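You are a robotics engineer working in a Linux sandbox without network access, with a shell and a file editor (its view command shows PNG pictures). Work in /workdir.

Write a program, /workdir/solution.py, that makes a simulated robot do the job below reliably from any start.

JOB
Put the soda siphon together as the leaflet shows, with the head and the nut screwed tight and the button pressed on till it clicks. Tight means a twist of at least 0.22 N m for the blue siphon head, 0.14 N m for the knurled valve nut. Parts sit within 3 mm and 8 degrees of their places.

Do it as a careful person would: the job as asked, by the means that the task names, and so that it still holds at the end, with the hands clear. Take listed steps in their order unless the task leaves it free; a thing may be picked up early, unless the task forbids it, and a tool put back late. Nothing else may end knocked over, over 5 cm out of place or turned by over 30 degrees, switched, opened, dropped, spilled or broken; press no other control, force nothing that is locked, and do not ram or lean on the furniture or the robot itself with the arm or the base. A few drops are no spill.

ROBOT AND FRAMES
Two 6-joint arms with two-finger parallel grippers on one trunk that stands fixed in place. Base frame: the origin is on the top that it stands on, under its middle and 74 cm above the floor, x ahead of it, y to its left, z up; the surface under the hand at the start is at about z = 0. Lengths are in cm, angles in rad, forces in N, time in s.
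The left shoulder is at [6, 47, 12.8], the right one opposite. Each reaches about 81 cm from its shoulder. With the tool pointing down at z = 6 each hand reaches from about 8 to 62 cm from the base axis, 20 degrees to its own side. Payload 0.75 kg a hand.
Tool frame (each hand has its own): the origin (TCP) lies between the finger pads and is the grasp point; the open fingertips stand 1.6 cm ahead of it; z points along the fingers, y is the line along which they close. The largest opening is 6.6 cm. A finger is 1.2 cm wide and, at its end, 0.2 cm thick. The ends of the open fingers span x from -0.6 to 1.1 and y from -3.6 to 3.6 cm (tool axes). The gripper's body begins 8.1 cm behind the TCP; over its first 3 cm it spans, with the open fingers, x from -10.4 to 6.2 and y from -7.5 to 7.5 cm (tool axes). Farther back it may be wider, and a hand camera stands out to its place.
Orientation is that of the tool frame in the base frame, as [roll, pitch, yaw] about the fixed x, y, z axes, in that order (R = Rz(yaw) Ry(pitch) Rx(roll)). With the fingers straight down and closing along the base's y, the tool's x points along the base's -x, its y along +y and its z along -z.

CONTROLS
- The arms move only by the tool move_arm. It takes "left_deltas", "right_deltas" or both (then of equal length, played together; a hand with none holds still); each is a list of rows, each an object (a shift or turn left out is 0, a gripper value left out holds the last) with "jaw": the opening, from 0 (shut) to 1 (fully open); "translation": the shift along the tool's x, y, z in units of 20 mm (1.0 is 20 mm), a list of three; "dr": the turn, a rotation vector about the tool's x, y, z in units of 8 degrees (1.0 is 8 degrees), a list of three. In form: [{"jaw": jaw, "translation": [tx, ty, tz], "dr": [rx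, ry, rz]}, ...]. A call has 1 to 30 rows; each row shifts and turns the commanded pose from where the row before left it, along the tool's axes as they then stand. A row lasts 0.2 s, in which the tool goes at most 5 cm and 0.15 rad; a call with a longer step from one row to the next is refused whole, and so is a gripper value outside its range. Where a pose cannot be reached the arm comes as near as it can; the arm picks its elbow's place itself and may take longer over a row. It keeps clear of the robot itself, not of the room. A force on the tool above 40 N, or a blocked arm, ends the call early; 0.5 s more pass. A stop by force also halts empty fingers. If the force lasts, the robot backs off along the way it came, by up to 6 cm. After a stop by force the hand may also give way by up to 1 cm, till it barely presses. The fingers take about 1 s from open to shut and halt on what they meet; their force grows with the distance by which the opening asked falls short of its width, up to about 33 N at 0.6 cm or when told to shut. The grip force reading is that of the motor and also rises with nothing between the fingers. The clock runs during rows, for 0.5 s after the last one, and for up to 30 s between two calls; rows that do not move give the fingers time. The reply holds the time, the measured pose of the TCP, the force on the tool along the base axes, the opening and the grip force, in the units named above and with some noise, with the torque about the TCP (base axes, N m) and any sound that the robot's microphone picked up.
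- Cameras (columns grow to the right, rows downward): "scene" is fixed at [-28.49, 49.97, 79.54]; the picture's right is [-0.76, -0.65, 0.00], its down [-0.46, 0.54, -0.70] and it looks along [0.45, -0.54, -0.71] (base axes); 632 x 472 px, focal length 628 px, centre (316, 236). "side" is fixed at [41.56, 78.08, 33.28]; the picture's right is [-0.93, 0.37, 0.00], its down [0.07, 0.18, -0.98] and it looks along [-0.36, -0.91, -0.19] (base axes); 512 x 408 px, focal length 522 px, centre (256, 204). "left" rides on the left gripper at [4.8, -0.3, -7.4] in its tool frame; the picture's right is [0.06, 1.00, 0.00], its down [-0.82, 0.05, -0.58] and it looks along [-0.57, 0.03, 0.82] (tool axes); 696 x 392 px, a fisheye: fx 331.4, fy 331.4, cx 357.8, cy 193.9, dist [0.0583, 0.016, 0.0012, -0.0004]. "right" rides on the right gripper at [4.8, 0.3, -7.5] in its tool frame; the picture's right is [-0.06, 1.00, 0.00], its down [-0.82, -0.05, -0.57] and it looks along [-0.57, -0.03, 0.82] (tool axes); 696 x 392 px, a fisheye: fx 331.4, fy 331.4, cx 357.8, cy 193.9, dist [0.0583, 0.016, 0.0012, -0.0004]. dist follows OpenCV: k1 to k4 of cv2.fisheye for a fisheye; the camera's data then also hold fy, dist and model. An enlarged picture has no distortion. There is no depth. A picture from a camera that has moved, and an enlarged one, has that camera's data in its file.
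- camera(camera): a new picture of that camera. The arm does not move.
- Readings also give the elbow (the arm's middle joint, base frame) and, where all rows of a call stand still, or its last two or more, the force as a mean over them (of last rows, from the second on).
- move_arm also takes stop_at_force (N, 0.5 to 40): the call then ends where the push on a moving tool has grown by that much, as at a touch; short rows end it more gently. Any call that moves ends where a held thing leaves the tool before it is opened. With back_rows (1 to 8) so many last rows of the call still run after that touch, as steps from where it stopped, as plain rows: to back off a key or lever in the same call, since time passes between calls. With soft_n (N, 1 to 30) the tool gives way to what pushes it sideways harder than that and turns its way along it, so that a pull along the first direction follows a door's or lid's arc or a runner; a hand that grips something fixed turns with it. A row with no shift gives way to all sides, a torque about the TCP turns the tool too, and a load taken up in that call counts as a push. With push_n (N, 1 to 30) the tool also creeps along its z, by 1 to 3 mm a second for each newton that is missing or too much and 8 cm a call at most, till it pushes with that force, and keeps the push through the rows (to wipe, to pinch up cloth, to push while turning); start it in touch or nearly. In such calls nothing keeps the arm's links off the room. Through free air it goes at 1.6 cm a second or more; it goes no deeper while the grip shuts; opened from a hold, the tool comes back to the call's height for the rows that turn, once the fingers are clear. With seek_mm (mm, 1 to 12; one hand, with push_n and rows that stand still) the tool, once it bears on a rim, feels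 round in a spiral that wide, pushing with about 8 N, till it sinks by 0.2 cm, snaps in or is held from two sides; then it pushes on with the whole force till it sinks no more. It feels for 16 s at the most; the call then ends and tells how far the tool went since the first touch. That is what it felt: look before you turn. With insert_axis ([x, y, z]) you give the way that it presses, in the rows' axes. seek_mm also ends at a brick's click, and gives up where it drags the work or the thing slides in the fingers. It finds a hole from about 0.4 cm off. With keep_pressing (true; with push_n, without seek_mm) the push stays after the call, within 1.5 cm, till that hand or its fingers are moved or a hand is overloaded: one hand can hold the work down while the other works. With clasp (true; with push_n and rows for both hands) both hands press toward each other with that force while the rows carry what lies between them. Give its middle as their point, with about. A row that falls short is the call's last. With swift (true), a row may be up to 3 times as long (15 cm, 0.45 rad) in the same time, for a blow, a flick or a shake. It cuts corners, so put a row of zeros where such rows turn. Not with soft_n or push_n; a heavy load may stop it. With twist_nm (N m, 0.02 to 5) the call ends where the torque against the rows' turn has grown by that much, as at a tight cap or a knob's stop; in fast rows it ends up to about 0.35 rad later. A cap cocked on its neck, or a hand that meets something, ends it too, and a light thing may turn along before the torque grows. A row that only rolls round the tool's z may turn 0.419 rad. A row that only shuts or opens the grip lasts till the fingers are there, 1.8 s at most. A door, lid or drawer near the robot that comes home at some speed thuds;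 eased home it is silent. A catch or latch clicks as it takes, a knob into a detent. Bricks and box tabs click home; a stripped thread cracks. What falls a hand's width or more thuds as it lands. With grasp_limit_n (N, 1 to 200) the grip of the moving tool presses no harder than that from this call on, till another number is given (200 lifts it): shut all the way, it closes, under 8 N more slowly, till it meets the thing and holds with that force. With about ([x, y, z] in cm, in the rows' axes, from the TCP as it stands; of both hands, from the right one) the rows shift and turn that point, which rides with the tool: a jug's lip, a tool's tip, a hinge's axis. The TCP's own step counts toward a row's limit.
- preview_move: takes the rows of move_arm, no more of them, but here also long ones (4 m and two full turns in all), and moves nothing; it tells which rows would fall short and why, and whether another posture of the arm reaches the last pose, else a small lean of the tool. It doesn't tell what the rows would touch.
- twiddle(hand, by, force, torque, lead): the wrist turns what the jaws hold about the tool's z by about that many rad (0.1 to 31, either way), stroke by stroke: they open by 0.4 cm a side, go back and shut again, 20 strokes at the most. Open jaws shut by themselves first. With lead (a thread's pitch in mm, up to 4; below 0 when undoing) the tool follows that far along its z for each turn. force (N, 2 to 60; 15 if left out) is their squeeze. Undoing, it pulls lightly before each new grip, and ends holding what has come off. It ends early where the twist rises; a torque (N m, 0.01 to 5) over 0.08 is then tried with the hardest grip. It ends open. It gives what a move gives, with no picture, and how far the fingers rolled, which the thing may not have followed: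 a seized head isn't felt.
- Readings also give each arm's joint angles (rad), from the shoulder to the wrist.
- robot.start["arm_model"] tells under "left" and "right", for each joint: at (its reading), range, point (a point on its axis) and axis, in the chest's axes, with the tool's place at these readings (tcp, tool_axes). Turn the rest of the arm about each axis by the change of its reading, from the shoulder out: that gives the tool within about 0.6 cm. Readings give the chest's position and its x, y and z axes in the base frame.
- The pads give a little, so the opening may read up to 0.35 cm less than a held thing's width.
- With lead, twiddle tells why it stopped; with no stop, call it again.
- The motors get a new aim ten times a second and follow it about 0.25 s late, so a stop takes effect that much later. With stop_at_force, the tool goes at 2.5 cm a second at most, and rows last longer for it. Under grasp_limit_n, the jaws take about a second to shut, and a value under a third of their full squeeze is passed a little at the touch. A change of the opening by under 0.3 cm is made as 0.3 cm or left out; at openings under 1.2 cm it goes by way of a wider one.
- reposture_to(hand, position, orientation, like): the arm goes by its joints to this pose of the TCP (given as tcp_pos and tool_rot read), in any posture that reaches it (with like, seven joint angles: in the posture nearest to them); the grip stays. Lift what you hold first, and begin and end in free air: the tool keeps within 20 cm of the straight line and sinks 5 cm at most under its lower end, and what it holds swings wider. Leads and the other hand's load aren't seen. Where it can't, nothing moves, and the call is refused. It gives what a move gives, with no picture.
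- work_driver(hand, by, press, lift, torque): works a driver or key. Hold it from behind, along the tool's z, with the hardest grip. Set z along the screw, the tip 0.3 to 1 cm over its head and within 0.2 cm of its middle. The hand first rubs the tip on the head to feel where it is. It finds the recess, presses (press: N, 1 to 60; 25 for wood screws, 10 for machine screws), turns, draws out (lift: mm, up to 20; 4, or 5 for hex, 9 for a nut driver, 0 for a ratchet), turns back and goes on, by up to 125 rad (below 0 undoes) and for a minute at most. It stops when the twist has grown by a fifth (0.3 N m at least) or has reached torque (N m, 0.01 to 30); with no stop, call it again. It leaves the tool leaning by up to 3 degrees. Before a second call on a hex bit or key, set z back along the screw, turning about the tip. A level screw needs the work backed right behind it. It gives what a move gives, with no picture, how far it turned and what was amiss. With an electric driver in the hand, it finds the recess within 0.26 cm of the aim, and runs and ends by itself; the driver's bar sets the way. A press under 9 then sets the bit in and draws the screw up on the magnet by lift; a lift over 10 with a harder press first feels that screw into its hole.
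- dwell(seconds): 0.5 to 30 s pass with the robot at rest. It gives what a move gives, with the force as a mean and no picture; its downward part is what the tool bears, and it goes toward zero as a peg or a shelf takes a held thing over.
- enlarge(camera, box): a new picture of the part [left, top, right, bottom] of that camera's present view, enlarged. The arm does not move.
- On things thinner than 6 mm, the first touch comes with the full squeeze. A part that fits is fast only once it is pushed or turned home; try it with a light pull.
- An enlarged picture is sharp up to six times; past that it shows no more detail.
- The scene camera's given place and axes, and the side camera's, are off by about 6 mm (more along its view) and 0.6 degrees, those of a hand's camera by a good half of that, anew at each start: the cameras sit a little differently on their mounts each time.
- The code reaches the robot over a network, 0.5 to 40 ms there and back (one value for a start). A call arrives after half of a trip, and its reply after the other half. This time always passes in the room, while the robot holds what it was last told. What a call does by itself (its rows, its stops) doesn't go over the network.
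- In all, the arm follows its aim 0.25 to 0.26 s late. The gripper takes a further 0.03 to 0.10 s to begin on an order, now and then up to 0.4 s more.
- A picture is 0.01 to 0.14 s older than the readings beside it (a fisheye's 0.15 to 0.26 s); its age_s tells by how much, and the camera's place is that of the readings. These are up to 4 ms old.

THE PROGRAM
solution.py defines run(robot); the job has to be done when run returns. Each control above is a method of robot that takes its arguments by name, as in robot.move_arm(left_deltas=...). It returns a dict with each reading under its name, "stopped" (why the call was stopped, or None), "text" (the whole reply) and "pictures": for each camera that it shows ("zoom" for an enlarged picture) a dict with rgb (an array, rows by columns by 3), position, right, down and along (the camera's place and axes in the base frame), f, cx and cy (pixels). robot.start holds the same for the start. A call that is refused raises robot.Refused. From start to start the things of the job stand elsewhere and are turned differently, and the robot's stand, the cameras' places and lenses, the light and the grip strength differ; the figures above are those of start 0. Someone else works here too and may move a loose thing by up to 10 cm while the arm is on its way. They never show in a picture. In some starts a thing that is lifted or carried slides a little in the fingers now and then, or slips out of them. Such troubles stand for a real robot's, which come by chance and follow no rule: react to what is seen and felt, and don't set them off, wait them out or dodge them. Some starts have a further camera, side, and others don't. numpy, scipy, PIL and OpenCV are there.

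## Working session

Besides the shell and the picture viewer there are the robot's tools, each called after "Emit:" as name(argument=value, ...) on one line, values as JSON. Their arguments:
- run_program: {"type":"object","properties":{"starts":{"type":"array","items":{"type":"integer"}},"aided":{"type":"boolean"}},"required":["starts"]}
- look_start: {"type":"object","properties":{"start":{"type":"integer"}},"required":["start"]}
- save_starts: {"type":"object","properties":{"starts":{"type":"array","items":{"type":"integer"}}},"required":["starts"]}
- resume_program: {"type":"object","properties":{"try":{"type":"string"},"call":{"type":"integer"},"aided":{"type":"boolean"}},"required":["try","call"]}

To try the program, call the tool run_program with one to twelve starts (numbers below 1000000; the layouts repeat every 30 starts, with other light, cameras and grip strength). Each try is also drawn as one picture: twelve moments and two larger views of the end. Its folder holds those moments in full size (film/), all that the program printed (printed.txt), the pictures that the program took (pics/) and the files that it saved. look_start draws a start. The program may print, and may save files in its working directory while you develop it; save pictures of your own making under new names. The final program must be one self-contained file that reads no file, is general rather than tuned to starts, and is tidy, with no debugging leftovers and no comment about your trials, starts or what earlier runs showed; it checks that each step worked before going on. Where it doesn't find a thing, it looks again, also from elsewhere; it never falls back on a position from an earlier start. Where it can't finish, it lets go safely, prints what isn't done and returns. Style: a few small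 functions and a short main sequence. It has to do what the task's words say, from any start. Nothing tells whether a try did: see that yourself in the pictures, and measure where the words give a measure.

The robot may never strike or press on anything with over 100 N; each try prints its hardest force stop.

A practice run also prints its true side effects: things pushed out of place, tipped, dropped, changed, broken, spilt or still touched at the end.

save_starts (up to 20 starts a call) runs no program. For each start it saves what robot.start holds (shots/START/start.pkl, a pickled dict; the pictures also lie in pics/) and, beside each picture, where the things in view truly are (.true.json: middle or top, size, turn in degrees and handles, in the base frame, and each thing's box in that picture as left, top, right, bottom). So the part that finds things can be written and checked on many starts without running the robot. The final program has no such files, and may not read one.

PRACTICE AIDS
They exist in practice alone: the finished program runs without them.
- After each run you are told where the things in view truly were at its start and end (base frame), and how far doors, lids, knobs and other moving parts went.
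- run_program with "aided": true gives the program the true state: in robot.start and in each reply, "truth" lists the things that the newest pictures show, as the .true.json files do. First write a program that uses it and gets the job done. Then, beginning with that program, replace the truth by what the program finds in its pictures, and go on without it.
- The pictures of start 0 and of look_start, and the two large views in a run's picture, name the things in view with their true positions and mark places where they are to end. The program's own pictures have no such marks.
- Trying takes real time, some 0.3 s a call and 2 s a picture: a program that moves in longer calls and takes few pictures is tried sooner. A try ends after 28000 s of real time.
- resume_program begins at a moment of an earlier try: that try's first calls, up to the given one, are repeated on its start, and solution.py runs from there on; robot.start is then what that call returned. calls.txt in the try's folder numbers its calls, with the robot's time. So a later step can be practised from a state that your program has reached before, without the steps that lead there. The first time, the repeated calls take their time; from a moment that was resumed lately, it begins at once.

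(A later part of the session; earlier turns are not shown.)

```bash
cd /workdir; cat src/08_handling.py src/09_fitting.py
```

```text
# ---------------------------------------------------------------- looking, picking up and putting down

SEATS = {"bottle": 0.0, "tube": 1.5, "seal": 18.0, "head": 16.0, "pin": 20.2, "nut": 21.4, "button": 24.0}
GRIP_HEIGHT = {"bottle": 16.2, "tube": 17.45, "seal": 0.72, "head": 1.35, "pin": 3.7, "nut": 0.95, "button": 0.95}
GRIP_WIDTH = {"bottle": 3.5, "tube": 1.2, "seal": 2.8, "head": 4.8, "pin": 0.6, "nut": 3.1, "button": 2.6}
GRIP_FORCE = {"seal": 5}
PADS = np.array([0.0, 0.0, 1.0])  # where a part is gripped, tool frame
IN_BLOCK = {"tube": 0.4, "pin": 4.0}  # heights at which these stand in their block
LYING = {"head": (1.83, 3.1), "nut": (1.57, 1.56), "button": (1.57, 1.3)}  # tilt, and height of the underside's middle
RIGHTING_LEANS = (-0.72, 0.92)  # as far as the tool can lean close above the table
GOOD_FIT = 0.45


class Bench:
    """The two arms, and what is known of the things on the table."""

    def __init__(self, robot):
        self.arms = [Arm(robot, side) for side in SHOULDER]
        self.main, self.helper = self.arms
        self.fixtures = np.vstack([MAST, PLINTHS])
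        self.parts = {}

    def other(self, arm):
        return self.arms[1 - self.arms.index(arm)]

    def balls(self, without=None):
        return np.vstack([self.fixtures] + [part.balls() for name, part in self.parts.items() if name != without])

    def park(self, arm):
        if np.abs(arm.goal - PARK).max() > 0.01:
            arm.follow(route(arm, *forward(arm.side, PARK), np.vstack([self.balls(), arm_balls(self.other(arm))]), 14))

    def travel(self, arm, p, R, speed=14):
        self.park(self.other(arm))
        arm.follow(route(arm, p, R, np.vstack([self.balls(), arm_balls(self.other(arm))]), speed) or [arm.goal])
        arm.reposture(arm.aim)


def survey(bench):
    """Looks the table over from high up with both hands: calibrates them, and finds all things roughly."""
    views = []
    for arm in bench.arms:
        arm.follow(arm.swing_path(arm.goal, PARK))
    for arm in bench.arms:
        for q in SURVEY:
            arm.follow(arm.swing_path(arm.goal, q))
            arm.send([arm.aim])
            views.append(arm.look())
        arm.follow(arm.swing_path(arm.goal, PARK))
        learn_colours(arm, views[-len(SURVEY):])
    calibrate(bench.arms, views)
    spot_parts(bench, views, LOOKS)
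    tube, pin = bench.parts["tube"].p, bench.parts["pin"].p
    bench.fixtures = np.vstack([MAST, PLINTHS, leaflet_balls(views), balls_along(at_height(tube, 2), at_height(pin, 2), 3.4)])
    bench.main, bench.helper = sorted(bench.arms, key=lambda arm: apart(SHOULDER[arm.side], tube))
    bench.main.wall = np.inf


def spot_parts(bench, views, names):
    """Notes the likeliest place of each of these parts, where none of the others stands."""
    found = []
    for name in names:
        places = [place for place, _ in likely_places(views, LOOKS[name], Plan(0.5, (-10, -42), (46, 42)), 4)
                  if all(apart(place, part.p) > part.shape.radius + SHAPES[name].radius for part in found)]
        if not places:
            raise Trouble(f"the {name} is not to be seen")
        bench.parts[name] = Part(name, at_height(places[0], IN_BLOCK.get(name, 0.0)))
        found.append(bench.parts[name])


def resting_poses(part, place):
    """The ways in which a part may stand or lie at a place."""
    name = part.name
    yield Part(name, at_height(place, IN_BLOCK.get(name, 0.0)), layers=part.layers)
    if name in ("nut", "button"):
        yield Part(name, at_height(place, part.height), -UP)
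    if name in LYING:
        tilt, z = LYING[name]
        for heading in np.arange(12) * np.pi / 6:
            axis = about_z(heading) @ about_y(tilt) @ UP
            yield Part(name, at_height(place - 0.42 * part.height * axis, z), axis)


def focus(part):
    """The point to enlarge round, and how widely."""
    if part.name in ("bottle", "tube"):
        return part.at(part.height - 1.5), 7.0
    return part.middle, 2.5 + 1.3 * max(part.height, 2 * part.shape.radius)


def refit(view, part, blockers, shift=0.5, swivel=0.1):
    """Fits a part that rests somewhere near where it is thought to."""
    lying = 0.5 < part.tilt < 2.6
    return fit(view, part, loose([shift, shift, 0.1 if lying else 0.04], [0.02, 0.02, swivel] if lying else 0.0), blockers)


def find_spout(view, part):
    """The way the head's spout points: that in which the picture is the most like steel."""
    ways = circle(part.axis, 72)
    lines = np.array([part.spout_line(way) for way in ways])
    steel = view.sample(colour(view, "pale") * view.arm.unhidden, lines).mean(axis=1) * (lines[..., 2].min(axis=1) > 0)
    return ways[np.argmax(ndimage.gaussian_filter1d(steel, 1.5, mode="wrap"))]


def viewpoints(bench, point):
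    """Poses from which a hand looks down on a point from a little way off, the easier ones first."""
    options, balls = [], bench.balls()
    for arm, swivel, lean, distance in itertools.product(bench.arms, np.arange(-3, 4) * 0.8, (0, -0.4, 0.4), (11, 16)):
        R = pointing(bearing(point - SHOULDER[arm.side]) + swivel, lean)
        p = point - R @ [-0.2 * distance, 0, distance]
        sight = segment_distance(balls[:, :3], p + R @ [4.8, 0, -7.4], point) - balls[:, 3]
        hidden = (sight < 1.5) & (np.hypot(*(balls[:, :2] - point[:2]).T) > 5)
        if arm.held is None and not hidden.any() and clearance(arm, posture(arm.side, p, R), balls) > 2:
            effort = abs(swivel) / 2 + 2 * abs(lean) + distance / 10 + max(apart(point, SHOULDER[arm.side]) - 45, 0) / 5
            options.append((effort + 0.5 * (arm is bench.helper), arm, p, R))
    return [option[1:] for option in sorted(options, key=lambda option: option[0])]


def find(bench, name):
    """Looks closely at where a part was last seen, and round about; notes how it stands or lies there."""
    known = bench.parts[name]
    for arm, p, R in viewpoints(bench, focus(known)[0])[:9:4]:
        bench.travel(arm, p, R)
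        wide = arm.look()
        near = Plan(0.4, known.middle[:2] - 14, known.middle[:2] + 14)
        others = [Fingers(arm)] + [part for part in bench.parts.values() if part is not known]
        places = [place for place, likeness in likely_places([wide], LOOKS[name], near, 2) if likeness > 0.03]
        for place in [known.middle] + places:
            guesses = list(resting_poses(known, place))
            view = arm.zoom(*focus(guesses[0]))
            if view is None:
                continue
            part = max((refit(view, guess, others, 0.7, 0.2) for guess in guesses), key=lambda part: part.quality)
            log("find", name, P.n, place, part.p, part.axis, round(part.quality, 2), terr(part))
            if part.quality > GOOD_FIT:
                if name == "head":
                    part.spout = find_spout(wide, part)
                bench.parts[name] = part
                return part
    raise Trouble(f"the {name} is not where it was")


def grip_pose(part, heading, lean):
    R = pointing(heading, lean)
    point = part.at(GRIP_HEIGHT[part.name])
    if part.tilt < 0.5:
        point = point + 0.6 * (np.cos(lean) + abs(np.sin(lean)) - 1) * UP
    return point - R @ PADS, R


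def standoff(part):
    """From how far back along the fingers a part is approached."""
    return 8.5 if part.name == "head" else 5.0


def best_heading(bench, arm, part, lean):
    """The heading in which the arm best takes a part at this lean; None if there is no room for any."""
    outward, balls, options = bearing(part.p - SHOULDER[arm.side]), bench.balls(without=part.name), []
    if part.tilt < 0.5:
        headings = [heading for heading in outward + np.arange(-12, 13) * 0.235
                    if part.spout is None or abs(pointing(heading)[:, 1] @ part.spout) < 0.4]
    else:
        headings = [bearing(part.axis) + turn for turn in (0, np.pi) if lean * np.cos(turn) <= 0]
    for heading in headings:
        p, R = grip_pose(part, heading, lean)
        gap = min(clearance(arm, posture(arm.side, p + shift, R), balls)
                  for shift in (0, 3 * UP, -standoff(part) / 2 * R[:, 2], -standoff(part) * R[:, 2]))
        if gap > 0.6:
            options.append((min(gap, 2.5) - 0.3 * abs(wrap(heading - outward)), heading))
    return max(options)[1] if options else None


def in_hand(part, p, R):
    return part.moved(R.T, -R.T @ p)


def upright_lean(held):
    """The lean of the tool at which the part in it is upright."""
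    return np.arctan2(-held.axis[0], -held.axis[2])


def grip(arm, part, p, R):
    arm.line(p, R, speed=4)
    arm.settle(0.1, 3)
    show(arm, "at grip")
    held = in_hand(part, *arm.pose)
    if abs(arm.jaws(0, GRIP_FORCE.get(part.name, 200)) - GRIP_WIDTH[part.name]) > 0.45:
        raise Trouble(f"the fingers missed the {part.name}")
    show(arm, "gripped")
    arm.held = held.moved(np.eye(3), [0, -held.at(GRIP_HEIGHT[part.name])[1], 0])


def pick(bench, arm, name, heading, lean):
    part = bench.parts[name]
    p, R = grip_pose(part, heading, lean)
    bench.travel(arm, p - standoff(part) * R[:, 2], R)
    seen = refit(arm.zoom(*focus(part)), part, [Fingers(arm)], 0.4)
    log("pick", name, P.n, arm.side, round(heading, 2), lean, seen.p, seen.p - part.p, round(seen.quality, 2), terr(seen))
    if seen.quality < GOOD_FIT:
        raise Trouble(f"the {name} is no longer where it was")
    p, R = grip_pose(seen, heading + (wrap(bearing(seen.axis) - bearing(part.axis)) if part.tilt > 0.5 else 0), lean)
    arm.line(p - (standoff(part) - 2) * R[:, 2], R)
    grip(arm, seen, p, R)
    arm.load = 5.5 if name == "bottle" else 0.0
    del bench.parts[name]
    arm.line(p + (6.5 if name == "tube" else 3.0) * UP, speed=4)
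    show(arm, "lifted")


def let_go(arm, back):
    """Opens the hand where it is, and draws it back along the fingers."""
    arm.ease_off()
    arm.held = None
    arm.jaws(OPEN)
    p, R = arm.pose
    arm.line(p - back * R[:, 2])


def settled(part):
    """The part as it comes to rest when let go on the table."""
    spout = None if part.spout is None else unit(part.spout * [1, 1, 0])
    return part if part.tilt > 0.5 else Part(part.name, at_height(part.p, 0), UP, part.layers, spout)


def put(bench, arm, p, R):
    held = arm.held
    bench.travel(arm, p + 3 * UP, R, speed=10)
    arm.line(p + 0.5 * UP, speed=4)
    arm.load = 0.0
    arm.press(9, p[2] - 0.1)
    show(arm, "put")
    bench.parts[held.name] = settled(arm.carried)
    let_go(arm, standoff(held))


def leans(part):
    return (0, 0.3, -0.3, 0.55, -0.55) if part.tilt < 0.5 else (*RIGHTING_LEANS, 0, 0.4, -0.4)


def takeable(bench, part, arms, leans):
    return any(best_heading(bench, arm, part, lean) is not None for lean in leans for arm in arms)


def ready(bench, part):
    """Whether the main arm can work on a part from above where it is. The bottle has to leave room
    for the hand to turn over it, and for each other part to be taken when its turn comes."""
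    if part.tilt > 0.5 or not takeable(bench, part, [bench.main], [0]):
        return False
    if part.name != "bottle":
        return True
    if not 25 < apart(part.p, SHOULDER[bench.main.side]) < 39.5 or apart(part.p, (-3, 0)) < 16.5:
        return False
    trial = copy.copy(bench)
    trial.parts = dict(bench.parts, bottle=Part("bottle", part.p))
    for name in [name for name in SEATS if name in bench.parts][1:]:
        other = trial.parts[name]
        if not takeable(trial, other, *(([bench.main], [0]) if name in IN_BLOCK else (bench.arms, leans(other)))):
            return False
        trial.parts["bottle"].layers[trial.parts.pop(name).name] = SEATS[name]
    return True


def spot_faults(bench, part, spots):
    """How ill each spot suits a part: by crowding, by lying off the main arm's best range, and by being far."""
    balls = bench.balls(without=part.name)
    balls = balls[balls[:, 2] - balls[:, 3] < 6]
    room = (np.linalg.norm(spots[:, None, :2] - balls[:, :2], axis=-1) - balls[:, 3]).min(axis=1)
    reach, way, middle = (np.linalg.norm((spots - point)[:, :2], axis=1)
                          for point in (SHOULDER[bench.main.side], part.p, [17, 0, 0]))
    if part.name == "bottle":
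        faults = np.maximum(11 - room, 0) + np.maximum(np.abs(reach - 33) - 4, 0) + 0.6 * np.maximum(19 - middle, 0)
        return faults + 0.05 * way + 100 * (room < 6.3)
    needed = 6.5 if part.name == "head" else 4.0
    return np.maximum(needed + 3 - room, 0) + np.maximum(np.abs(reach - 38) - 10, 0) + 0.2 * way + 100 * (room < needed)


def setting_poses(bench, arm, held, spot, lean):
    """The poses in which the arm has room to set what it holds down on a spot, at this lean."""
    balls = bench.balls(without=held.name)
    for swivel in sorted(np.arange(-5, 6) * 0.5, key=abs):
        R = pointing(bearing(spot - SHOULDER[arm.side]) + swivel, lean)
        turned = held.moved(R, 0)
        p = at_height(spot - turned.middle, -turned.lowest)
        if all(clearance(arm, posture(arm.side, p + shift, R), balls) > 1
               for shift in (0, 3 * UP, -standoff(held) * R[:, 2])):
            yield p, R


def best_move(bench, part):
    """The best way to set a part down so that it is ready, or nearer to being so: the arm, its grip and last pose."""
    spots = Plan(1.5, (2, -36), (28, 37)).level(0.0).reshape(-1, 3)
    faults, best, tested = spot_faults(bench, part, spots), (np.inf,), {}
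    for lean, arm in itertools.product(leans(part), bench.arms):
        heading = best_heading(bench, arm, part, lean)
        if heading is None:
            continue
        held = in_hand(part, *grip_pose(part, heading, lean))
        end_lean = np.clip(upright_lean(held), *RIGHTING_LEANS)
        lying = abs(end_lean - upright_lean(held)) > 0.25
        reach = np.linalg.norm((spots - SHOULDER[arm.side])[:, :2], axis=1)
        costs = faults + np.maximum(reach - 47, 0) + 3 * abs(lean) + 40 * lying
        for k in np.argsort(costs)[:60]:
            if costs[k] >= best[0]:
                break
            for p, R in itertools.islice(setting_poses(bench, arm, held, spots[k], lean if lying else end_lean), 1 + 10 * lying):
                if lying:
                    good = takeable(bench, held.moved(R, p), bench.arms, RIGHTING_LEANS)
                else:
                    good = tested[k] = tested[k] if k in tested else ready(bench, settled(held.moved(R, p)))
                cost = costs[k] + (0 if good else 20 + 20 * (apart(spots[k], part.middle) < 5))
                best = min(best, (cost, arm, (heading, lean), (p, R)), key=lambda move: move[0])
    if len(best) == 1:
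        raise Trouble(f"neither arm has room to move the {part.name}")
    return best[1:]


def bring(bench, name):
    """Finds a part, and moves it till it stands ready for the main arm."""
    for _ in range(5):
        part = find(bench, name)
        if ready(bench, part):
            return part
        arm, hold, pose = best_move(bench, part)
        log("move", name, arm.side, hold, pose[0], stance(arm.side, *pose))
        pick(bench, arm, name, *hold)
        put(bench, arm, *pose)
    raise Trouble(f"the {name} can't be brought to the main arm")


def fetch(bench, name):
    pick(bench, bench.main, name, best_heading(bench, bench.main, bring(bench, name), 0), 0)


# ---------------------------------------------------------------- fitting the parts onto the bottle

SIGHT_OFFSETS = {"tube": (0.0, 1.5), "head": (2.9, 3.0), "pin": (1.8, 2.5)}  # how far short of and above the stack
ENTERED = {"tube": 1.8, "seal": 19.1, "head": 17.2, "pin": 20.55, "nut": 22.25, "button": 24.8}  # once lower than this
THREADS = {"head": (16.9, 0.3, 0.22), "nut": (21.9, 0.15, 0.14)}  # height at the thread's start, pitch, twist in N m
TAMP_WIDTH = {"seal": 1.8, "nut": 1.4, "button": 0.8}
TIPS = np.array([0.2, 0.0, 1.6])


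def carrying_pose(held, point, heading):
    """The tool's pose that has the part in it upright, with the middle of its underside at a point."""
    R = pointing(heading, upright_lean(held))
    return point - R @ held.p, R


def sight(bench, heading):
    """Brings the part in the main hand near the top of the stack, and measures both from that one standpoint."""
    arm, stack = bench.main, bench.parts["bottle"]
    short, above = SIGHT_OFFSETS.get(arm.held.name, (2.8, 3.0))
    bench.travel(arm, *carrying_pose(arm.held, stack.top + above * UP - short * pointing(heading)[:, 0], heading), speed=10)
    (p, R), part = arm.pose, arm.carried
    view = arm.zoom(part.middle, 3 + part.height * 0.7 + part.shape.radius)
    part = fit(view, part, loose([0.2, 0.08, 0.12], [0.015, 0.05, 0], R), [Fingers(arm)], p + R @ PADS)
    log("held", part.name, P.n, in_hand(part, p, R).p, in_hand(part, p, R).axis, "was", arm.held.p, arm.held.axis, round(part.quality, 2), terr(part))
    arm.held = in_hand(part, p, R)
    seen = refit(arm.zoom(*focus(stack)), stack, [Fingers(arm), part])
    log("stack", P.n, seen.p, seen.p - stack.p, round(seen.quality, 2), terr(seen))
    if seen.quality < 0.35:
        raise Trouble("the bottle is no longer where it was")
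    stack.p = at_height(seen.p, 0)


def twist(arm, angle):
    """Turns the part in the hand clockwise about its axis, along its thread, keeping the push on it."""
    p, R = forward(arm.side, arm.goal)
    pivot, axis, path = p + R @ (arm.held.p * [1, 0, 1]), R @ arm.held.axis, [arm.goal]
    pitch = THREADS[arm.held.name][1] if arm.held.name in THREADS else 0.0
    for a in np.linspace(0, angle, int(abs(angle) / 0.14) + 2)[1:]:
        T = turn(-a * axis)
        path.append(inverse(arm.side, pivot + T @ (p - pivot) - pitch * a / (2 * np.pi) * axis, T @ R, path[-1]))
    aims = [arm.aim + q - arm.goal for q in path[1:]]
    arm.goal = path[-1]
    arm.send(aims)
    log(f"[{P.n}] twist {angle:.2f} z {arm.carried.p[2]:.2f} j5 {arm.q[5]:.2f} Fz {arm.push} Mz {arm.torque} o {arm.opening}")


def lower(bench, point, heading):
    """Lowers the part in the main hand from over a point, with a twist where it catches; tells whether it went in."""
    arm, name = bench.main, bench.main.held.name

    def bears(level):
        return arm.press(8 if name == "seal" else 13, carrying_pose(arm.held, at_height(point, level), heading)[0][2])

    arm.line(*carrying_pose(arm.held, point + 0.6 * UP, heading), speed=4)
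    arm.settle(0.06, 4)
    show(arm, "above")
    if name == "tube" and not bears(point[2] - 1.0):
        arm.line(*carrying_pose(arm.held, at_height(point, SEATS[name] + 1.5), heading), speed=5)
    for angle in (0.4, 0.4, 0):
        if not bears(SEATS[name] - 0.6):
            raise Trouble(f"the {name} finds nothing under it")
        log("bears at %.2f" % arm.carried.p[2], P.truth[name]["foot_top_z"], P.truth[name]["tilt"], T(name) - T("bottle"))
        if arm.carried.p[2] < ENTERED[name]:
            return True
        if angle:
            twist(arm, angle)
    return False


def mate(bench):
    """Sets the part in the main hand into or onto the stack, feeling round for the place if it catches."""
    arm, stack, name = bench.main, bench.parts["bottle"], bench.main.held.name
    heading = bearing(stack.p - SHOULDER[arm.side]) + (2.7 if name in THREADS else 0.4)
    for shift in (0 * UP, *0.15 * circle(UP, 4)[[0, 2, 1, 3]]):
        sight(bench, heading)
        if lower(bench, stack.top + shift, heading):
            stack.layers[name] = THREADS[name][0] if name in THREADS else min(arm.carried.p[2], ENTERED[name])
            if name in THREADS:
                stroke(bench, name, [])
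            return unhand(bench)
        arm.ease_off()
        arm.line(arm.pose[0] + (stack.height + 1 - arm.carried.p[2]) * UP, speed=4)
    raise Trouble(f"the {name} does not go on")


def unhand(bench):
    """Lets go of the part on the stack, and notes where that has left the stack and the spout."""
    stack, part = bench.parts["bottle"], bench.main.carried
    stack.p = at_height(part.p, 0)
    if part.name == "head":
        stack.spout = unit(part.spout * [1, 1, 0])
    let_go(bench.main, 5.0)


def look_down(bench, heading):
    """Brings the empty main hand over the stack, and measures where the stack stands."""
    arm, stack = bench.main, bench.parts["bottle"]
    name = list(stack.layers)[-1]
    top = Part(name, stack.at(stack.layers[name]))
    p, R = grip_pose(top, heading, 0)
    bench.travel(arm, at_height(p, max(p[2] + 5, stack.height + 3)), R)
    seen = refit(arm.zoom(*focus(stack)), stack, [Fingers(arm)], 0.4)
    log("look_down", P.n, seen.p, seen.p - stack.p, round(seen.quality, 2), terr(seen), stack.layers[name], P.truth[name]["foot_top_z"], P.truth[name]["tilt"], P.truth["bottle"]["yaw"])
    if seen.quality < 0.35:
        raise Trouble("the bottle is no longer where it was")
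    stack.p = at_height(seen.p, 0)


def stroke(bench, name, drag):
    """Screws the part in the main hand on as far as the wrist turns; tells whether it is tight. The bottle is kept
    from turning along by the push on it. `drag` gathers what the twist reads while the thread runs freely."""
    arm, layers, (_, pitch, tight) = bench.main, bench.parts["bottle"].layers, THREADS[name]
    push, step = 18, 0.55
    arm.press(push)
    while (room := 2.85 - HANDED[arm.side] * arm.goal[5]) > 0.15:
        twist(arm, min(step, room))
        layers[name] = max(layers[name] - pitch * min(step, room) / (2 * np.pi), SEATS[name])
        excess = arm.torque - np.median(drag + [0.08])
        if excess > 1.25 * tight:
            return True
        if excess > 0.1:
            push, step = min(push + 5, 32), 0.15
            arm.press(push)
        else:
            drag.append(arm.torque)
    return False


def tighten(bench, name):
    """Grips a screw part anew and turns it, till it is tight."""
    arm, stack, drag = bench.main, bench.parts["bottle"], []
    for _ in range(8):
        headings = bearing(stack.p - SHOULDER[arm.side]) + np.arange(2.75, 0, -0.1)
        heading = next(h for h in headings if name != "head" or abs(pointing(h)[:, 1] @ stack.spout) < 0.45)
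        look_down(bench, heading)
        part = Part(name, stack.at(stack.layers[name]), spout=stack.spout if name == "head" else None)
        grip(arm, part, *grip_pose(part, heading, 0))
        tight = stroke(bench, name, drag)
        unhand(bench)
        if tight:
            stack.layers[name] = SEATS[name]
            return
    raise Trouble(f"the {name} does not get tight")


def tamp(bench, name, force):
    """Presses on the top part with the fingertips, and checks by their height that it is home."""
    arm, stack = bench.main, bench.parts["bottle"]
    heading = bearing(stack.p - SHOULDER[arm.side]) + 0.4
    look_down(bench, heading)
    R, top = pointing(heading), stack.layers[name] + SHAPES[name].height
    arm.line(stack.at(top + 1.2) - R @ TIPS, R, width=TAMP_WIDTH[name])
    arm.settle(0.08, 3)
    home = SEATS[name] + SHAPES[name].height + TIPS[2]
    arm.press(force, home - 0.5)
    miss = arm.pose[0][2] - home
    log("tamp", name, "miss %.2f" % miss, P.truth[name]["foot_top_z"], P.truth[name]["tilt"], T(name) - T("bottle"))
    arm.ease_off()
    arm.line(arm.pose[0] + 4 * UP)
    arm.jaws(OPEN)
    if abs(miss) > 0.25:
        raise Trouble(f"the {name} is not home")
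    stack.layers[name] = SEATS[name]


def install(bench, name):
    if name not in bench.parts["bottle"].layers:
        if bench.main.held is None:
            fetch(bench, name)
        mate(bench)
    if name in THREADS:
        tighten(bench, name)
    if name in TAMP_WIDTH:
        tamp(bench, name, 14 if name == "nut" else 31)


def recover(bench):
    """Frees the hands after a mishap, and notes where a part was lost."""
    for arm in bench.arms:
        if arm.held is not None and abs(arm.opening - GRIP_WIDTH[arm.held.name]) < 0.6:
            arm.line(arm.pose[0] + 3 * UP)
        elif arm.held is not None or arm.opening < OPEN - 0.3 or clearance(arm, arm.q, bench.balls()) < 2:
            if arm.held is not None:
                bench.parts[arm.held.name] = settled(arm.carried)
            let_go(arm, 5.0)


def persist(bench, step, name):
    """Does a step, and again after a mishap."""
    for tries_left in range(5, -1, -1):
        try:
            return step(bench, name)
        except Trouble as trouble:
            if not tries_left:
                raise
            print(f"{trouble}; trying again")
            log("TROUBLE", P.n, trouble, {k: (v["centre"], v["tilt"]) for k, v in P.truth.items()})
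            recover(bench)
```

```bash
cd /workdir; cat src/04_calibrate.py src/05_shapes.py src/06_finding.py src/07_routes.py
```

```text
# ---------------------------------------------------------------- calibration

SURVEY = np.array([[1.26, -0.07, 1.58, -0.38, 1.20, -2.38], [1.26, 0.19, 1.29, -0.23, 1.48, -1.82],
                   [1.01, -0.18, 1.74, -0.10, 1.79, -0.40], [1.31, 0.22, 0.98, 0.19, 1.82, -0.08],
                   [1.18, -0.17, 1.61, 0.56, 1.21, 1.08], [1.07, 0.26, 1.18, 0.48, 1.68, 1.65],
                   [1.31, 0.40, 0.91, -0.02, 1.94, 2.00], [0.92, 0.35, 1.11, 0.48, 2.04, 2.36]])
PARK = np.array([0.3, -0.25, 1.55, 0.0, 1.75, 0.0])


def chroma(rgb):
    """Colour without brightness: how red against green, and how yellow against blue."""
    logs = np.log(rgb.astype(np.float32) + 8)
    return np.stack([logs[..., 0] - logs[..., 1], logs[..., 1] - logs[..., 2]], axis=-1)


def grain_marks(view, plan):
    """Distinct spots in the table's grain: their rays in the camera's axes, and what they look like."""
    table = plan.level(0.0)
    rgb = view.sample(view.rgb, table)
    tint = chroma(cv2.GaussianBlur(rgb, (0, 0), 1.5))
    wood = (tint[..., 0] > 0.22) & (tint[..., 0] < 0.8) & (tint[..., 1] > 0.15)
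    wood &= np.linalg.norm(table - view.c, axis=-1) < 2 * view.c[2]
    wood = cv2.erode(cv2.morphologyEx(wood.astype(np.uint8), cv2.MORPH_CLOSE, np.ones((5, 5))), np.ones((11, 11)))
    shade = np.log(rgb.sum(axis=-1, dtype=np.float32) + 10)
    shade = cv2.GaussianBlur(shade, (0, 0), 1.0) - cv2.GaussianBlur(shade, (0, 0), 10)
    marks, looks = cv2.SIFT_create(2500, contrastThreshold=0.01).detectAndCompute(
        np.clip(128 + 700 * shade, 0, 255).astype(np.uint8), wood)
    spots = plan.points(np.reshape([m.pt for m in marks], (-1, 2)))
    return spots, (spots - view.c) @ view.R, looks


def grain_matches(views, slack):
    """For each two views, the rays to the spots that both show no farther than `slack` apart."""
    plan = Plan(0.12)
    marks = [grain_marks(view, plan) for view in views]
    matches = []
    for (i, a), (j, b) in itertools.combinations(enumerate(marks), 2):
        if min(len(a[0]), len(b[0])) < 10:
            continue
        near = np.linalg.norm(a[0][:, None] - b[0][None], axis=-1) < max(slack, 2.0)
        pairs = [(m[0].queryIdx, m[0].trainIdx)
                 for m in cv2.BFMatcher().knnMatch(a[2], b[2], k=2, mask=near.astype(np.uint8))
                 if len(m) == 2 and m[0].distance < min(0.75 * m[1].distance, 280)]
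        if len(pairs) < 10:
            continue
        ia, ib = np.array(pairs).T
        agree = cv2.estimateAffine2D(np.float32(a[0][ia, :2]), np.float32(b[0][ib, :2]), ransacReprojThreshold=0.25)[1]
        keep = (agree[:, 0] > 0) & (np.linalg.norm(a[0][ia] - b[0][ib], axis=1) < slack)
        if keep.sum() >= 10:
            matches.append((i, j, a[1][ia[keep]], b[1][ib[keep]]))
    return matches


def ground_hits(view, rays):
    """Where rays meet the table, and how that shifts with the joint offsets and the camera's mount."""
    ways = rays @ view.R.T
    reach = ways * (-view.c[2] / ways[:, 2:])
    R = view.tool[1]
    motions = np.hstack([jacobian(view.arm.side, view.q, view.c), np.kron(np.eye(2), R)]).T
    shifts = motions[None, :, :3] + np.cross(motions[None, :, 3:], reach[:, None])
    shifts -= ways[:, None] * (shifts[..., 2:] / ways[:, None, 2:])
    return (view.c + reach)[:, :2], shifts[..., :2].transpose(0, 2, 1)


def calibrate(arms, views):
    """Finds the joint offsets and camera mounts under which all views agree on the table's grain."""
    spread = np.r_[np.tile([0.04] * 6 + [0.4] * 3 + [0.007] * 3, 2), [0.0007] * 6 * len(views)]
    columns = [np.r_[12 * arms.index(v.arm) + np.arange(12), 24 + 6 * k + np.arange(6)] for k, v in enumerate(views)]
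    x = np.zeros(len(spread))
    for slack, scales in ((9.0, (3, 2, 1, 0.5, 0.3, 0.2, 0.1)), (0.5, (0.1, 0.07, 0.07))):
        matches = grain_matches(views, slack)
        for scale in scales:
            H, g, misses = np.diag(spread ** -2), -x / spread ** 2, []
            for i, j, rays_i, rays_j in matches:
                (a, da), (b, db) = ground_hits(views[i], rays_i), ground_hits(views[j], rays_j)
                J = np.zeros((len(a), 2, len(x)))
                J[:, :, columns[i]] += np.dstack([da, da[..., :6]])
                J[:, :, columns[j]] -= np.dstack([db, db[..., :6]])
                misses.append(np.linalg.norm(a - b, axis=1))
                weight = np.repeat(min(1, 30 / len(a)) / 0.08 ** 2 / (1 + (misses[-1] / scale) ** 2) ** 1.5, 2)
                J = J.reshape(-1, len(x))
                H, g = H + J.T @ (J * weight[:, None]), g - J.T @ (weight * (a - b).ravel())
            x = x + np.linalg.solve(H, g)
            for view, c in zip(views, columns):
                view.place(x[c[:6]] + x[c[12:]], x[c[6:12]])
    if len(matches) < len(views) or np.median(np.concatenate(misses)) > 0.15:
        raise Trouble("the views of the table don't agree")
    for k, arm in enumerate(arms):
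        arm.recalibrate(x[12 * k:12 * k + 6], x[12 * k + 6:12 * k + 12])



# ---------------------------------------------------------------- the parts' shapes, and fitting them to pictures

class Shape:
    """A round part. `outline` runs round its section as (radius, height), up the outside and down the
    inside; a third item marks a corner that shows as a line."""

    CELL = 0.02

    def __init__(self, outline):
        self.corners = np.array([c[:2] for c in outline], float)
        self.crease = np.array([len(c) > 2 for c in outline])
        self.sides = np.roll(self.corners, -1, axis=0) - self.corners
        self.normals = unit(self.sides[:, ::-1] * [1, -1])
        self.radius, self.height = self.corners.max(axis=0)
        section = np.zeros((int(self.height / self.CELL) + 5, int(self.radius / self.CELL) + 5), np.uint8)
        corners = self.corners / self.CELL + [0, 2] - [10, 0] * (self.corners[:, :1] == 0)
        cv2.fillPoly(section, [np.round(corners).astype(np.int32)], 1)
        self.section = cv2.erode(section, np.ones((5, 5))) > 0
        slices = np.array_split(section[2:-2], int(np.ceil(self.height / 1.5)))
        half = self.height / len(slices) / 2
        self.balls = [((2 * k + 1) * half, np.hypot(half, np.nonzero(rows)[1].max() * self.CELL))
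                      for k, rows in enumerate(slices)]

    def holds(self, radius, height):
        rows, columns = self.section.shape
        return self.section[np.clip(height / self.CELL + 2.5, 0, rows - 1).astype(int),
                            np.clip(radius / self.CELL + 0.5, 0, columns - 1).astype(int)]

    def edges(self, eye, spacing):
        """Points on the rims and outlines seen from `eye`, and the edges' directions there."""
        points, ways, azimuth, reach = [], [], bearing(eye), np.hypot(eye[0], eye[1]) + 1e-9
        for k, (r, z) in enumerate(self.corners):
            a = np.linspace(-np.pi, np.pi, int(2 * np.pi * np.sqrt(r) / spacing), endpoint=False)
            faces = [nr * (reach * np.cos(a) - r) + nz * (eye[2] - z) > 0 for nr, nz in self.normals[[k - 1, k]]]
            a = a[(faces[0] != faces[1]) | (faces[0] & self.crease[k])] + azimuth
            points.append(np.c_[r * np.cos(a), r * np.sin(a), np.full(len(a), z)])
            ways.append(np.c_[-np.sin(a), np.cos(a), np.zeros(len(a))])
            (nr, nz), (dr, dz) = self.normals[k], self.sides[k]
            cosine = (r - nz * (eye[2] - z) / nr) / reach if nr > 0.05 else 2
            if abs(cosine) < 1:
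                n = int(min(np.hypot(dr, dz), 1.5 * np.sqrt(np.hypot(dr, dz))) / spacing)
                f = (np.arange(n)[:, None] + 0.5) / max(n, 1)
                for a in azimuth + np.arccos(cosine) * np.array([-1, 1]):
                    way = np.array([dr * np.cos(a), dr * np.sin(a), dz])
                    points.append([r * np.cos(a), r * np.sin(a), z] + f * way)
                    ways.append(np.tile(unit(way), (n, 1)))
        return np.vstack(points), np.vstack(ways)


LINE = True
SHAPES = {
    "bottle": Shape([(0, 0), (4.8, 0, LINE), (4.8, 1.7, LINE), (4.65, 1.8), (4.65, 11.6), (4.4, 13.0), (3.6, 14.2),
                     (1.76, 15.3, LINE), (1.76, 17.5, LINE), (1.24, 17.5, LINE), (1.1, 17.3), (1.1, 15.0), (0, 15.0)]),
    "tube": Shape([(0, 0), (0.5, 0, LINE), (0.5, 14.85), (1.05, 15.6), (1.05, 16.05), (1.46, 16.05, LINE),
                   (1.46, 16.5, LINE), (0.61, 16.5), (0.61, 17.4), (0.46, 17.6), (0.33, 17.6, LINE), (0, 17.6)]),
    "seal": Shape([(0.66, 0, LINE), (1.5, 0, LINE), (1.5, 0.9, LINE), (0.66, 0.9, LINE)]),
    "head": Shape([(1.95, 0, LINE), (2.4, 0, LINE), (2.4, 2.6), (2.05, 3.5), (1.75, 5.0), (1.5, 5.45, LINE),
                   (1.05, 5.45, LINE), (1.05, 6.6, LINE), (0.72, 6.6, LINE), (0.68, 4.2), (0, 4.2),
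                   (0, 2.8), (1.85, 2.8)]),
    "pin": Shape([(0, 0), (0.45, 0), (0.56, 0.12), (0.56, 1.95, LINE), (0.3, 1.95), (0.3, 4.5), (0.2, 4.7, LINE),
                  (0, 4.7)]),
    "nut": Shape([(1.15, 0, LINE), (1.56, 0, LINE), (1.56, 1.5, LINE), (1.38, 1.7, LINE), (0.36, 1.7, LINE),
                  (0.36, 1.3), (1.1, 1.3)]),
    "button": Shape([(0.4, 0, LINE), (1.3, 0, LINE), (1.3, 1.3), (1.1, 1.62, LINE), (0, 1.65), (0, 1.0), (0.3, 1.0)]),
}


SPOUT = np.array([(2.6, 4.4), (3.8, 4.4), (4.6, 3.7), (5.3, 2.5)])  # its middle line: radius, height on the head


class Part:
    """A part's place: the middle of its underside, and the way its axis points. `layers` names the part itself
    and what has been fitted onto it, with their heights; `spout` is the way the head's spout points."""

    def __init__(self, name, p, axis=UP, layers=None, spout=None):
        self.name, self.p, self.axis = name, np.array(p, float), unit(np.array(axis, float))
        self.layers, self.spout, self.quality = dict(layers or {name: 0.0}), spout, 0.0
        self.shape = SHAPES[name]

    def at(self, height):
        return self.p + height * self.axis

    @property
    def height(self):
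        return max(level + SHAPES[name].height for name, level in self.layers.items())

    @property
    def middle(self):
        return self.at(self.height / 2)

    @property
    def top(self):
        return self.at(self.height)

    @property
    def tilt(self):
        return np.arccos(np.clip(self.axis[2], -1, 1))

    @property
    def lowest(self):
        return self.p[2] + (self.shape.corners @ [-np.sin(self.tilt), self.axis[2]]).min()

    def moved(self, R, shift):
        return Part(self.name, R @ self.p + shift, R @ self.axis, self.layers,
                    None if self.spout is None else R @ self.spout)

    def polar(self, points):
        offset = points - self.p
        height = offset @ self.axis
        return np.sqrt(np.maximum(np.sum(offset ** 2, axis=-1) - height ** 2, 0)), height

    def holds(self, points):
        radius, height = self.polar(points)
        return np.any([SHAPES[name].holds(radius, height - level) for name, level in self.layers.items()], axis=0)

    def spout_line(self, way):
        return self.at(self.layers["head"] + SPOUT[:, 1:]) + SPOUT[:, :1] * way

    def balls(self):
        """Balls (x, y, z, radius) that enclose the part."""
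        balls = [[*self.at(level + z), r] for name, level in self.layers.items() for z, r in SHAPES[name].balls]
        if "head" in self.layers:
            ways = circle(self.axis, 10) if self.spout is None else [self.spout]
            balls += [[*point, 1.0] for way in ways for point in self.spout_line(way)[1:]]
        return np.array(balls)

    def edges(self, view, blockers):
        """The part's edges that the view can show: points and their directions."""
        R = np.array([*circle(self.axis, 4)[:2], self.axis]).T
        layers = [(SHAPES[name].edges((view.c - self.at(level)) @ R, 0.07), level) for name, level in self.layers.items()]
        points = np.vstack([self.at(level) + points @ R.T for (points, _), level in layers])
        ways = np.vstack([ways @ R.T for (_, ways), _ in layers])
        uv = view.project(points)
        shown = np.all((uv > 6) & (uv < np.array(view.rgb.shape[1::-1]) - 7), axis=1)
        points, ways = points[shown], ways[shown]
        sight = points[:, None] + unit(view.c - points)[:, None] * np.geomspace(0.06, 14, 80)[:, None]
        hidden = np.any([thing.holds(sight).any(axis=1) for thing in (self, *blockers)], axis=0)
        return points[~hidden], ways[~hidden]


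class Fingers:
    """The room that an arm's fingers take up, a little on the large side."""

    def __init__(self, arm):
        (self.p, self.R), self.opening = arm.pose, arm.opening

    def holds(self, points):
        x, y, z = np.moveaxis((points - self.p) @ self.R, -1, 0)
        back, out = 1.75 - z, np.abs(y) - self.opening / 2
        return (back > 0) & (out > -0.1) & (out < 0.4 + 0.45 * back) & (np.abs(x - 0.25) < 0.75 + 0.2 * back)


def gradients(view):
    if not hasattr(view, "slopes"):
        image = cv2.GaussianBlur(np.log(view.rgb.astype(np.float32) + 25), (0, 0), 1.3)
        view.slopes = [cv2.Sobel(image, cv2.CV_32F, *d, ksize=3, scale=1 / 8) for d in ((1, 0), (0, 1))]
        view.faint = max(3.0 * np.median(np.linalg.norm(view.slopes[0], axis=-1)), 0.004)
    return view.slopes


def edge_maps(view, blur):
    """For eight directions, how clearly an edge faces that way at each pixel (half size)."""
    gx, gy = gradients(view)
    if not hasattr(view, "maps"):
        view.maps = []
        for a in np.arange(8) * np.pi / 8:
            along = np.linalg.norm(gx * np.float32(np.cos(a)) + gy * np.float32(np.sin(a)), axis=-1)
            across = np.linalg.norm(gy * np.float32(np.cos(a)) - gx * np.float32(np.sin(a)), axis=-1)
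            power = np.maximum(along - 1.5 * across - 0.5 * view.faint, 0)
            view.maps.append(cv2.resize(power / (power + 2 * view.faint), None, fx=0.5, fy=0.5,
                                        interpolation=cv2.INTER_AREA))
    return np.array([cv2.GaussianBlur(m, (0, 0), blur) - cv2.GaussianBlur(m, (0, 0), 3 * blur + 2) * 0.7
                     for m in view.maps])


def edge_motion(view, part, pivot, freedom, blockers):
    """The edges' pixels and normals, and how the pixels move with each freedom."""
    points, ways = part.edges(view, blockers)
    uv = view.project(points)
    normals = unit(view.project(points + 0.01 * ways) - uv)[:, ::-1] * [1, -1]
    moves = freedom[:, None, :3] + np.cross(freedom[:, None, 3:], points - pivot)
    return uv, normals, (view.project(points + 0.001 * moves) - uv) / 0.001


def nearest_edges(view, uv, normals, reach):
    """How far along each normal the clearest edge lies, and whether there is one."""
    steps = np.arange(-reach - 1, reach + 2)
    line = (uv[:, None] + normals[:, None] * steps[:, None]).astype(np.float32)
    gx, gy = (cv2.remap(g, line[..., 0], line[..., 1], cv2.INTER_LINEAR) for g in gradients(view))
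    nx, ny = normals.T[:, :, None, None]
    power, across = np.linalg.norm(gx * nx + gy * ny, axis=-1), np.linalg.norm(gx * ny - gy * nx, axis=-1)
    before, here, after = power[:, :-2], power[:, 1:-1], power[:, 2:]
    peaks = (here >= before) & (here > after) & (here > view.faint) & (here > 1.5 * across[:, 1:-1])
    best = np.argmax(peaks * np.sqrt(here) * np.exp(-0.5 * (steps[1:-1] / (0.7 * reach)) ** 2), axis=1)
    pick = np.arange(len(uv)), best
    bend = np.minimum(before[pick] - 2 * here[pick] + after[pick], -1e-6)
    return steps[best + 1] + np.clip((before[pick] - after[pick]) / (2 * bend), -0.5, 0.5), peaks[pick]


def loose(shift, tilt=0.0, R=np.eye(3)):
    """Freedoms for `fit`: how far a part may lie off along, and be turned about, each axis of R."""
    spread = np.r_[np.broadcast_to(shift, 3), np.broadcast_to(tilt, 3)]
    return (np.kron(np.eye(2), R.T) * spread[:, None])[spread > 0]


def fit(view, guess, freedom, blockers=(), pivot=None):
    """Moves a part within its freedoms till its edges lie on the picture's; `quality` is the share that do."""
    pivot = guess.middle if pivot is None else pivot

    def placed(x):
        motion = x @ freedom
        R = turn(motion[3:])
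        return guess.moved(R, pivot - R @ pivot + motion[:3]), pivot + motion[:3]

    def polish(x):
        for reach in (8, 5, 4, 4):
            uv, normals, motion = edge_motion(view, *placed(x), freedom, blockers)
            if len(uv) < 20:
                return 0.0, 0.0, x
            miss, found = nearest_edges(view, uv, normals, reach)
            J, step = np.einsum("knc,nc->nk", motion, normals), np.zeros(len(x))
            for _ in range(4):
                weight = 0.15 * found / (1 + ((miss - J @ step) / (0.3 * reach)) ** 2) ** 2
                step = np.linalg.solve(J.T @ (J * weight[:, None]) + np.eye(len(x)), J.T @ (weight * miss) - x)
            x = x + step
        hits = found * np.exp(-0.5 * ((miss - J @ step) / 2.2) ** 2)
        return hits.mean() - 0.006 * x @ x, hits.mean(), x

    uv, normals, motion = edge_motion(view, guess, pivot, freedom, blockers)
    if len(uv) < 20:
        return placed(np.zeros(len(freedom)))[0]
    every = slice(None, None, len(uv) // 200 + 1)
    uv, motion, facing = uv[every], motion[:, every], np.round(bearing(normals[every].T) / np.pi * 8).astype(int) % 8
    pixels = np.einsum("knc,lnc->kl", motion, motion) / len(uv)
    random = np.random.default_rng(0)
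    trials = np.vstack([np.zeros(len(freedom)), 1.3 * random.standard_normal((4000, len(freedom)))])
    for blur in (3.0, 1.5, 0.8):
        maps = edge_maps(view, blur)
        at = np.round((uv + np.tensordot(trials, motion, 1) - 0.5) / 2).astype(int)
        score = maps[facing, np.clip(at[..., 1], 0, maps.shape[1] - 1), np.clip(at[..., 0], 0, maps.shape[2] - 1)]
        score = score.mean(axis=1) / maps.std() - 0.03 * np.sum(trials ** 2, axis=1)
        best = []
        for x in trials[np.argsort(-score)[:400]]:
            if all((x - b) @ pixels @ (x - b) > 30 for b in best) and len(best) < 4 * blur + 1:
                best.append(x)
        scatter = np.linalg.cholesky(np.linalg.inv(pixels / (2 * blur) ** 2 + 2 * np.eye(len(freedom))))
        trials = np.vstack([best] + [b + random.standard_normal((3000 // len(best), len(b))) @ scatter.T for b in best])
    _, quality, x = max((polish(x) for x in best[:3]), key=lambda result: result[0])
    part = placed(x)[0]
    part.quality = quality
    return part


# ---------------------------------------------------------------- finding the parts by their colours

def ring(radius, z, n=6):
    return [(radius * np.cos(a), radius * np.sin(a), z) for a in np.arange(n) * 2 * np.pi / n]


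# For each part, the colours seen at points round its foot: (toward the camera, sideways, up).
LOOKS = {
    "head": [("blue", ring(1.5, 2.3) + [(0, 0, 2.3)]), ("blue", [(0, 0, 2.3)]), ("wood", ring(7, 2.3))],
    "bottle": [("blue", [(4.8, 0, 0.8), (3.7, 3.1, 0.8), (3.7, -3.1, 0.8), (2, 4.3, 0.8), (2, -4.3, 0.8)]),
               ("pale", [(0, 0, 16.5), (0, 0, 14)]), ("pale", [(0, 2.7, 13.3)]), ("pale", [(0, -2.7, 13.3)]),
               ("no blue", [(6.3, 0, 0), (4.5, 4.5, 0), (4.5, -4.5, 0)])],
    "tube": [("pale", [(0, 0, z) for z in (7, 9, 11)]), ("pale", [(0, 0, z) for z in (13, 15, 16.7)]),
             ("no pale", [(0, y, z) for y in (-1.5, 1.5) for z in (7, 10, 13)]), ("no pale", ring(2, 4))],
    "button": [("deep red", ring(0.7, 1.3)), ("red", [(0, 0, 1.3)]), ("wood", ring(2.6, 0.8))],
    "seal": [("red", ring(1.05, 0.8)), ("no deep red", ring(0.5, 0.8)), ("wood", ring(2.6, 0.4))],
    "pin": [("brass", [(0, 0, z) for z in (5, 5.6, 6.5, 7.3, 8.1)])],
    "nut": [("pale", ring(0.95, 1.6, 3)), ("pale", ring(-0.95, 1.6, 3)), ("wood", ring(2.8, 0.8, 8))],
}


def learn_colours(arm, views):
    """Notes which pixels the open fingers cover, and how the table's wood looks to this camera."""
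    red = np.sort([view.rgb[..., 0] for view in views], axis=0)[-2]
    arm.unhidden = cv2.erode(np.float32(red > 0.55 * np.median(red[:100])), np.ones((7, 7)))
    table = Plan(1.0, (0, -30), (28, 30)).level(0.0)
    arm.wood = np.median(np.vstack([v.sample(chroma(v.rgb), table)[v.sample(arm.unhidden, table) > 0.5]
                                    for v in views]), axis=0)


def colour(view, name):
    """How surely each pixel has a colour, from 0 to 1."""
    if not hasattr(view, "colours"):
        a, b = np.moveaxis(chroma(cv2.GaussianBlur(view.rgb, (0, 0), 0.8)) - view.arm.wood, -1, 0)
        red, blue, brass, grey = (np.clip(x, 0, 1) for x in
                                  ((a - 0.15) / 0.15, (-b - 0.4) / 0.2, (b - 0.15) / 0.2, (-a - 0.1) / 0.1))
        view.colours = {"red": red, "blue": blue, "brass": brass, "pale": grey * (1 - blue),
                        "deep red": np.clip((a - 0.45) / 0.2, 0, 1), "wood": 1 - np.max([red, blue, brass, grey], axis=0)}
    return 1 - view.colours[name[3:]] if name.startswith("no ") else view.colours[name]


def likeness(views, looks, plan):
    """For each place on the plan, how well the views agree that a thing of these looks stands there."""
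    seen, agree = np.zeros((2, len(looks), *plan.x.shape))
    for view in views:
        foot = plan.level(0.0)
        toward = unit((view.c - foot) * [1, 1, 0] + 1e-6)
        sideways = np.cross(UP, toward)
        weight = np.clip(40 / np.linalg.norm(view.c - foot, axis=-1), 0, 1) ** 3
        for k, (name, probes) in enumerate(looks):
            image = np.dstack([view.arm.unhidden, view.arm.unhidden * colour(view, name)])
            total = sum(view.sample(image, foot + x * toward + y * sideways + z * UP) for x, y, z in probes)
            seen[k] += weight * total[..., 0] / len(probes)
            agree[k] += weight * total[..., 1] / len(probes)
    return np.prod(agree / (seen + 0.3), axis=0)


def likely_places(views, looks, plan, count=3):
    """The best places for a thing of these looks, each with its likeness."""
    score, places = cv2.GaussianBlur(likeness(views, looks, plan), (0, 0), 0.6), []
    for _ in range(count):
        row, column = np.unravel_index(np.argmax(score), score.shape)
        places.append((plan.points([column, row]), score[row, column]))
        score[np.hypot(plan.x - plan.x[row, column], plan.y - plan.y[row, column]) < 3.5] = 0
    return places
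# ---------------------------------------------------------------- keeping clear of things

def balls_along(start, end, radius, spacing=2.5):
    points = np.linspace(start, end, int(np.linalg.norm(np.subtract(end, start)) / spacing) + 2)
    return np.c_[points, np.full(len(points), radius)]


MAST = np.vstack([[0, 0, 2.5, 5.7], [0, 0, 6.5, 4.5], balls_along((0, 0, 8), (-14, 0, 50), 2.5)])
PLINTHS = np.array([[p[0], p[1], z, 6.8] for p in SHOULDER.values() for z in (3.0, 10.0)])
FINGER_BOXES = np.array([[(-0.6, -0.7, 0.0), (1.0, 0.7, 1.6)], [(-1.5, -2.0, -2.5), (1.9, 2.0, 0.0)],
                         [(-2.7, -3.5, -8.1), (2.7, 3.5, -2.5)]])  # tool frame, with the fingers shut
BODY_BOXES = np.array([[(-4, -7.5, -11.5), (4, 7.5, -8.1)], [(-4, -4, -23), (4, 4, -8.1)],
                       [(0, -1.7, -9.5), (6.4, 1.7, -6.2)], [(-10.4, -3, -14), (0, 3, -8.1)],
                       [(-13, -3, -15), (0, 3, -10.5)]])
HAND_BOXES = np.vstack([FINGER_BOXES + np.array([[0, -OPEN / 2, 0], [0, OPEN / 2, 0]]), BODY_BOXES])
HAND_MIDDLES, HAND_HALVES = HAND_BOXES.mean(axis=1), np.diff(HAND_BOXES, axis=1)[:, 0] / 2


def arm_balls(arm):
    p, R, joints, _ = chain(arm.side, arm.q)
    return np.vstack([balls_along(joints[1], joints[2], 5, 4), balls_along(joints[2], joints[3], 5, 4),
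                      balls_along(joints[3], p, 5, 4), [*(p + R @ [-2, 0, -11]), 11]])


def leaflet_balls(views):
    """Balls over what hides the wood at the table's far and near side, taken to slope up like the leaflet."""
    plan = Plan(1.0, (-22, -42), (58, 42))
    seen, wood = sum(view.sample(np.dstack([view.arm.unhidden, view.arm.unhidden * colour(view, "wood")]),
                                 plan.level(0.0)) for view in views).transpose(2, 0, 1)
    covered = ndimage.binary_opening(wood < 0.2 * seen + 0.01, np.ones((14, 4)))
    depth = np.cumsum(covered & (plan.x > 24), axis=1) + np.cumsum((covered & (plan.x < -6))[:, ::-1], axis=1)[:, ::-1]
    height = np.minimum(1.4 * ndimage.maximum_filter(depth, (3, 1)), 28)
    tops = np.stack([plan.x, plan.y, height - 1.5], axis=-1)[::2][height[::2] > 0]
    tops = tops[np.abs(tops[:, 0] - 15) < 40]
    return np.c_[tops, np.full(len(tops), 1.2)]


def segment_distance(points, start, end):
    along = np.clip((points - start) @ (end - start) / np.sum((end - start) ** 2), 0, 1)
    return np.linalg.norm(points - start - along[:, None] * (end - start), axis=1)


def clearance(arm, q, balls, held=None):
    """The least gap from the arm, and the part in its hand, to the balls, the table and the wall."""
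    if q is None:
        return -np.inf
    p, R, joints, _ = chain(arm.side, q)
    balls = balls[np.linalg.norm(balls[:, :3] - (p + joints[3]) / 2, axis=1) < 32]
    local = (balls[:, :3] - p) @ R
    gaps = np.linalg.norm(np.maximum(np.abs(local[:, None] - HAND_MIDDLES) - HAND_HALVES, 0), axis=-1).min(axis=1)
    gaps = np.minimum(gaps, segment_distance(balls[:, :3], joints[2], joints[3]) - 4)
    if held is not None:
        radius, height = held.polar(local)
        widest = 6.0 if held.name == "head" else held.shape.radius
        beyond = np.maximum([radius - widest, np.abs(height - held.height / 2) - held.height / 2], 0)
        gaps = np.minimum(gaps, np.hypot(*beyond) + 0.7)
    table = (p[2] + HAND_MIDDLES @ R[2] - HAND_HALVES @ np.abs(R[2]))[2:].min()
    wall = arm.wall - max(abs(joints[2, 1]) + 3, abs(joints[3, 1]) + 7, abs(p[1]) + 10)
    return min((gaps - balls[:, 3]).min(initial=9), table, wall)


def leg(side, start, end, speed):
    """Joint angles, row by row, from one stance to another; None if the joints don't allow it."""
    change = end - start
    length = np.linalg.norm([change[0] * max(start[1], end[1]), change[1], change[2]])
    path = []
    for f in eased(max(length / (0.2 * speed), np.hypot(change[0] + change[3], change[4]) / 0.12)):
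        q = inverse(side, *stance_pose(side, start + change * f))
        if not within_limits(q) or q[4] < 0.2 or path and np.abs(q - path[-1]).max() > 0.4:
            return None
        path.append(q)
    return path


def raised(side, numbers, z):
    """The stance at least z high, drawn in as far as that needs."""
    numbers = np.array([*numbers[:2], max(z, numbers[2]), *numbers[3:]])
    while numbers[1] > 15 and posture(side, *stance_pose(side, numbers)) is None:
        numbers[1] -= 2
    return numbers


def detours(side, start, end):
    """Lists of stances to pass on the way, the more direct ones first."""
    random = np.random.default_rng(0)
    yield []
    for z in np.arange(min(start[2], end[2]) + 3, 44, 3):
        up, over = raised(side, start, z), raised(side, end, z)
        yield from ([raised(side, (start + end) / 2, z)], [up], [over], [up, over])
        for _ in range(12):
            aside = raised(side, start + (end - start) * random.random(5) + random.normal(0, [0.2, 8, 0, 0, 0]), z)
            yield from ([aside], [up, aside, over])


def route(arm, p, R, balls, speed):
    """Joint angles, row by row, that take the tool to a pose and keep clear of the balls."""
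    side = arm.side
    start, end = stance(side, *forward(side, arm.goal)), stance(side, p, R)
    ends = [clearance(arm, q, balls, arm.held) for q in (arm.goal, inverse(side, p, R))]
    for margin in (2.0, 1.0, 0.3):
        for stops in detours(side, start, end):
            stops = [start, *stops, end]
            legs = [leg(side, a, b, speed) for a, b in zip(stops, stops[1:]) if np.abs(a - b).max() > 1e-6]
            if None in legs:
                continue
            path = sum(legs, [])
            needs = np.minimum(margin, np.minimum(ends[0] - 0.2 + 0.15 * np.arange(len(path)),
                                                  ends[1] - 0.2 + 0.15 * np.arange(len(path))[::-1]))
            if all(clearance(arm, q, balls, arm.held) > need for q, need in zip(path, needs)):
                return path
    raise Trouble(f"the {side} arm has no clear way to {np.round(p, 1)}")
```

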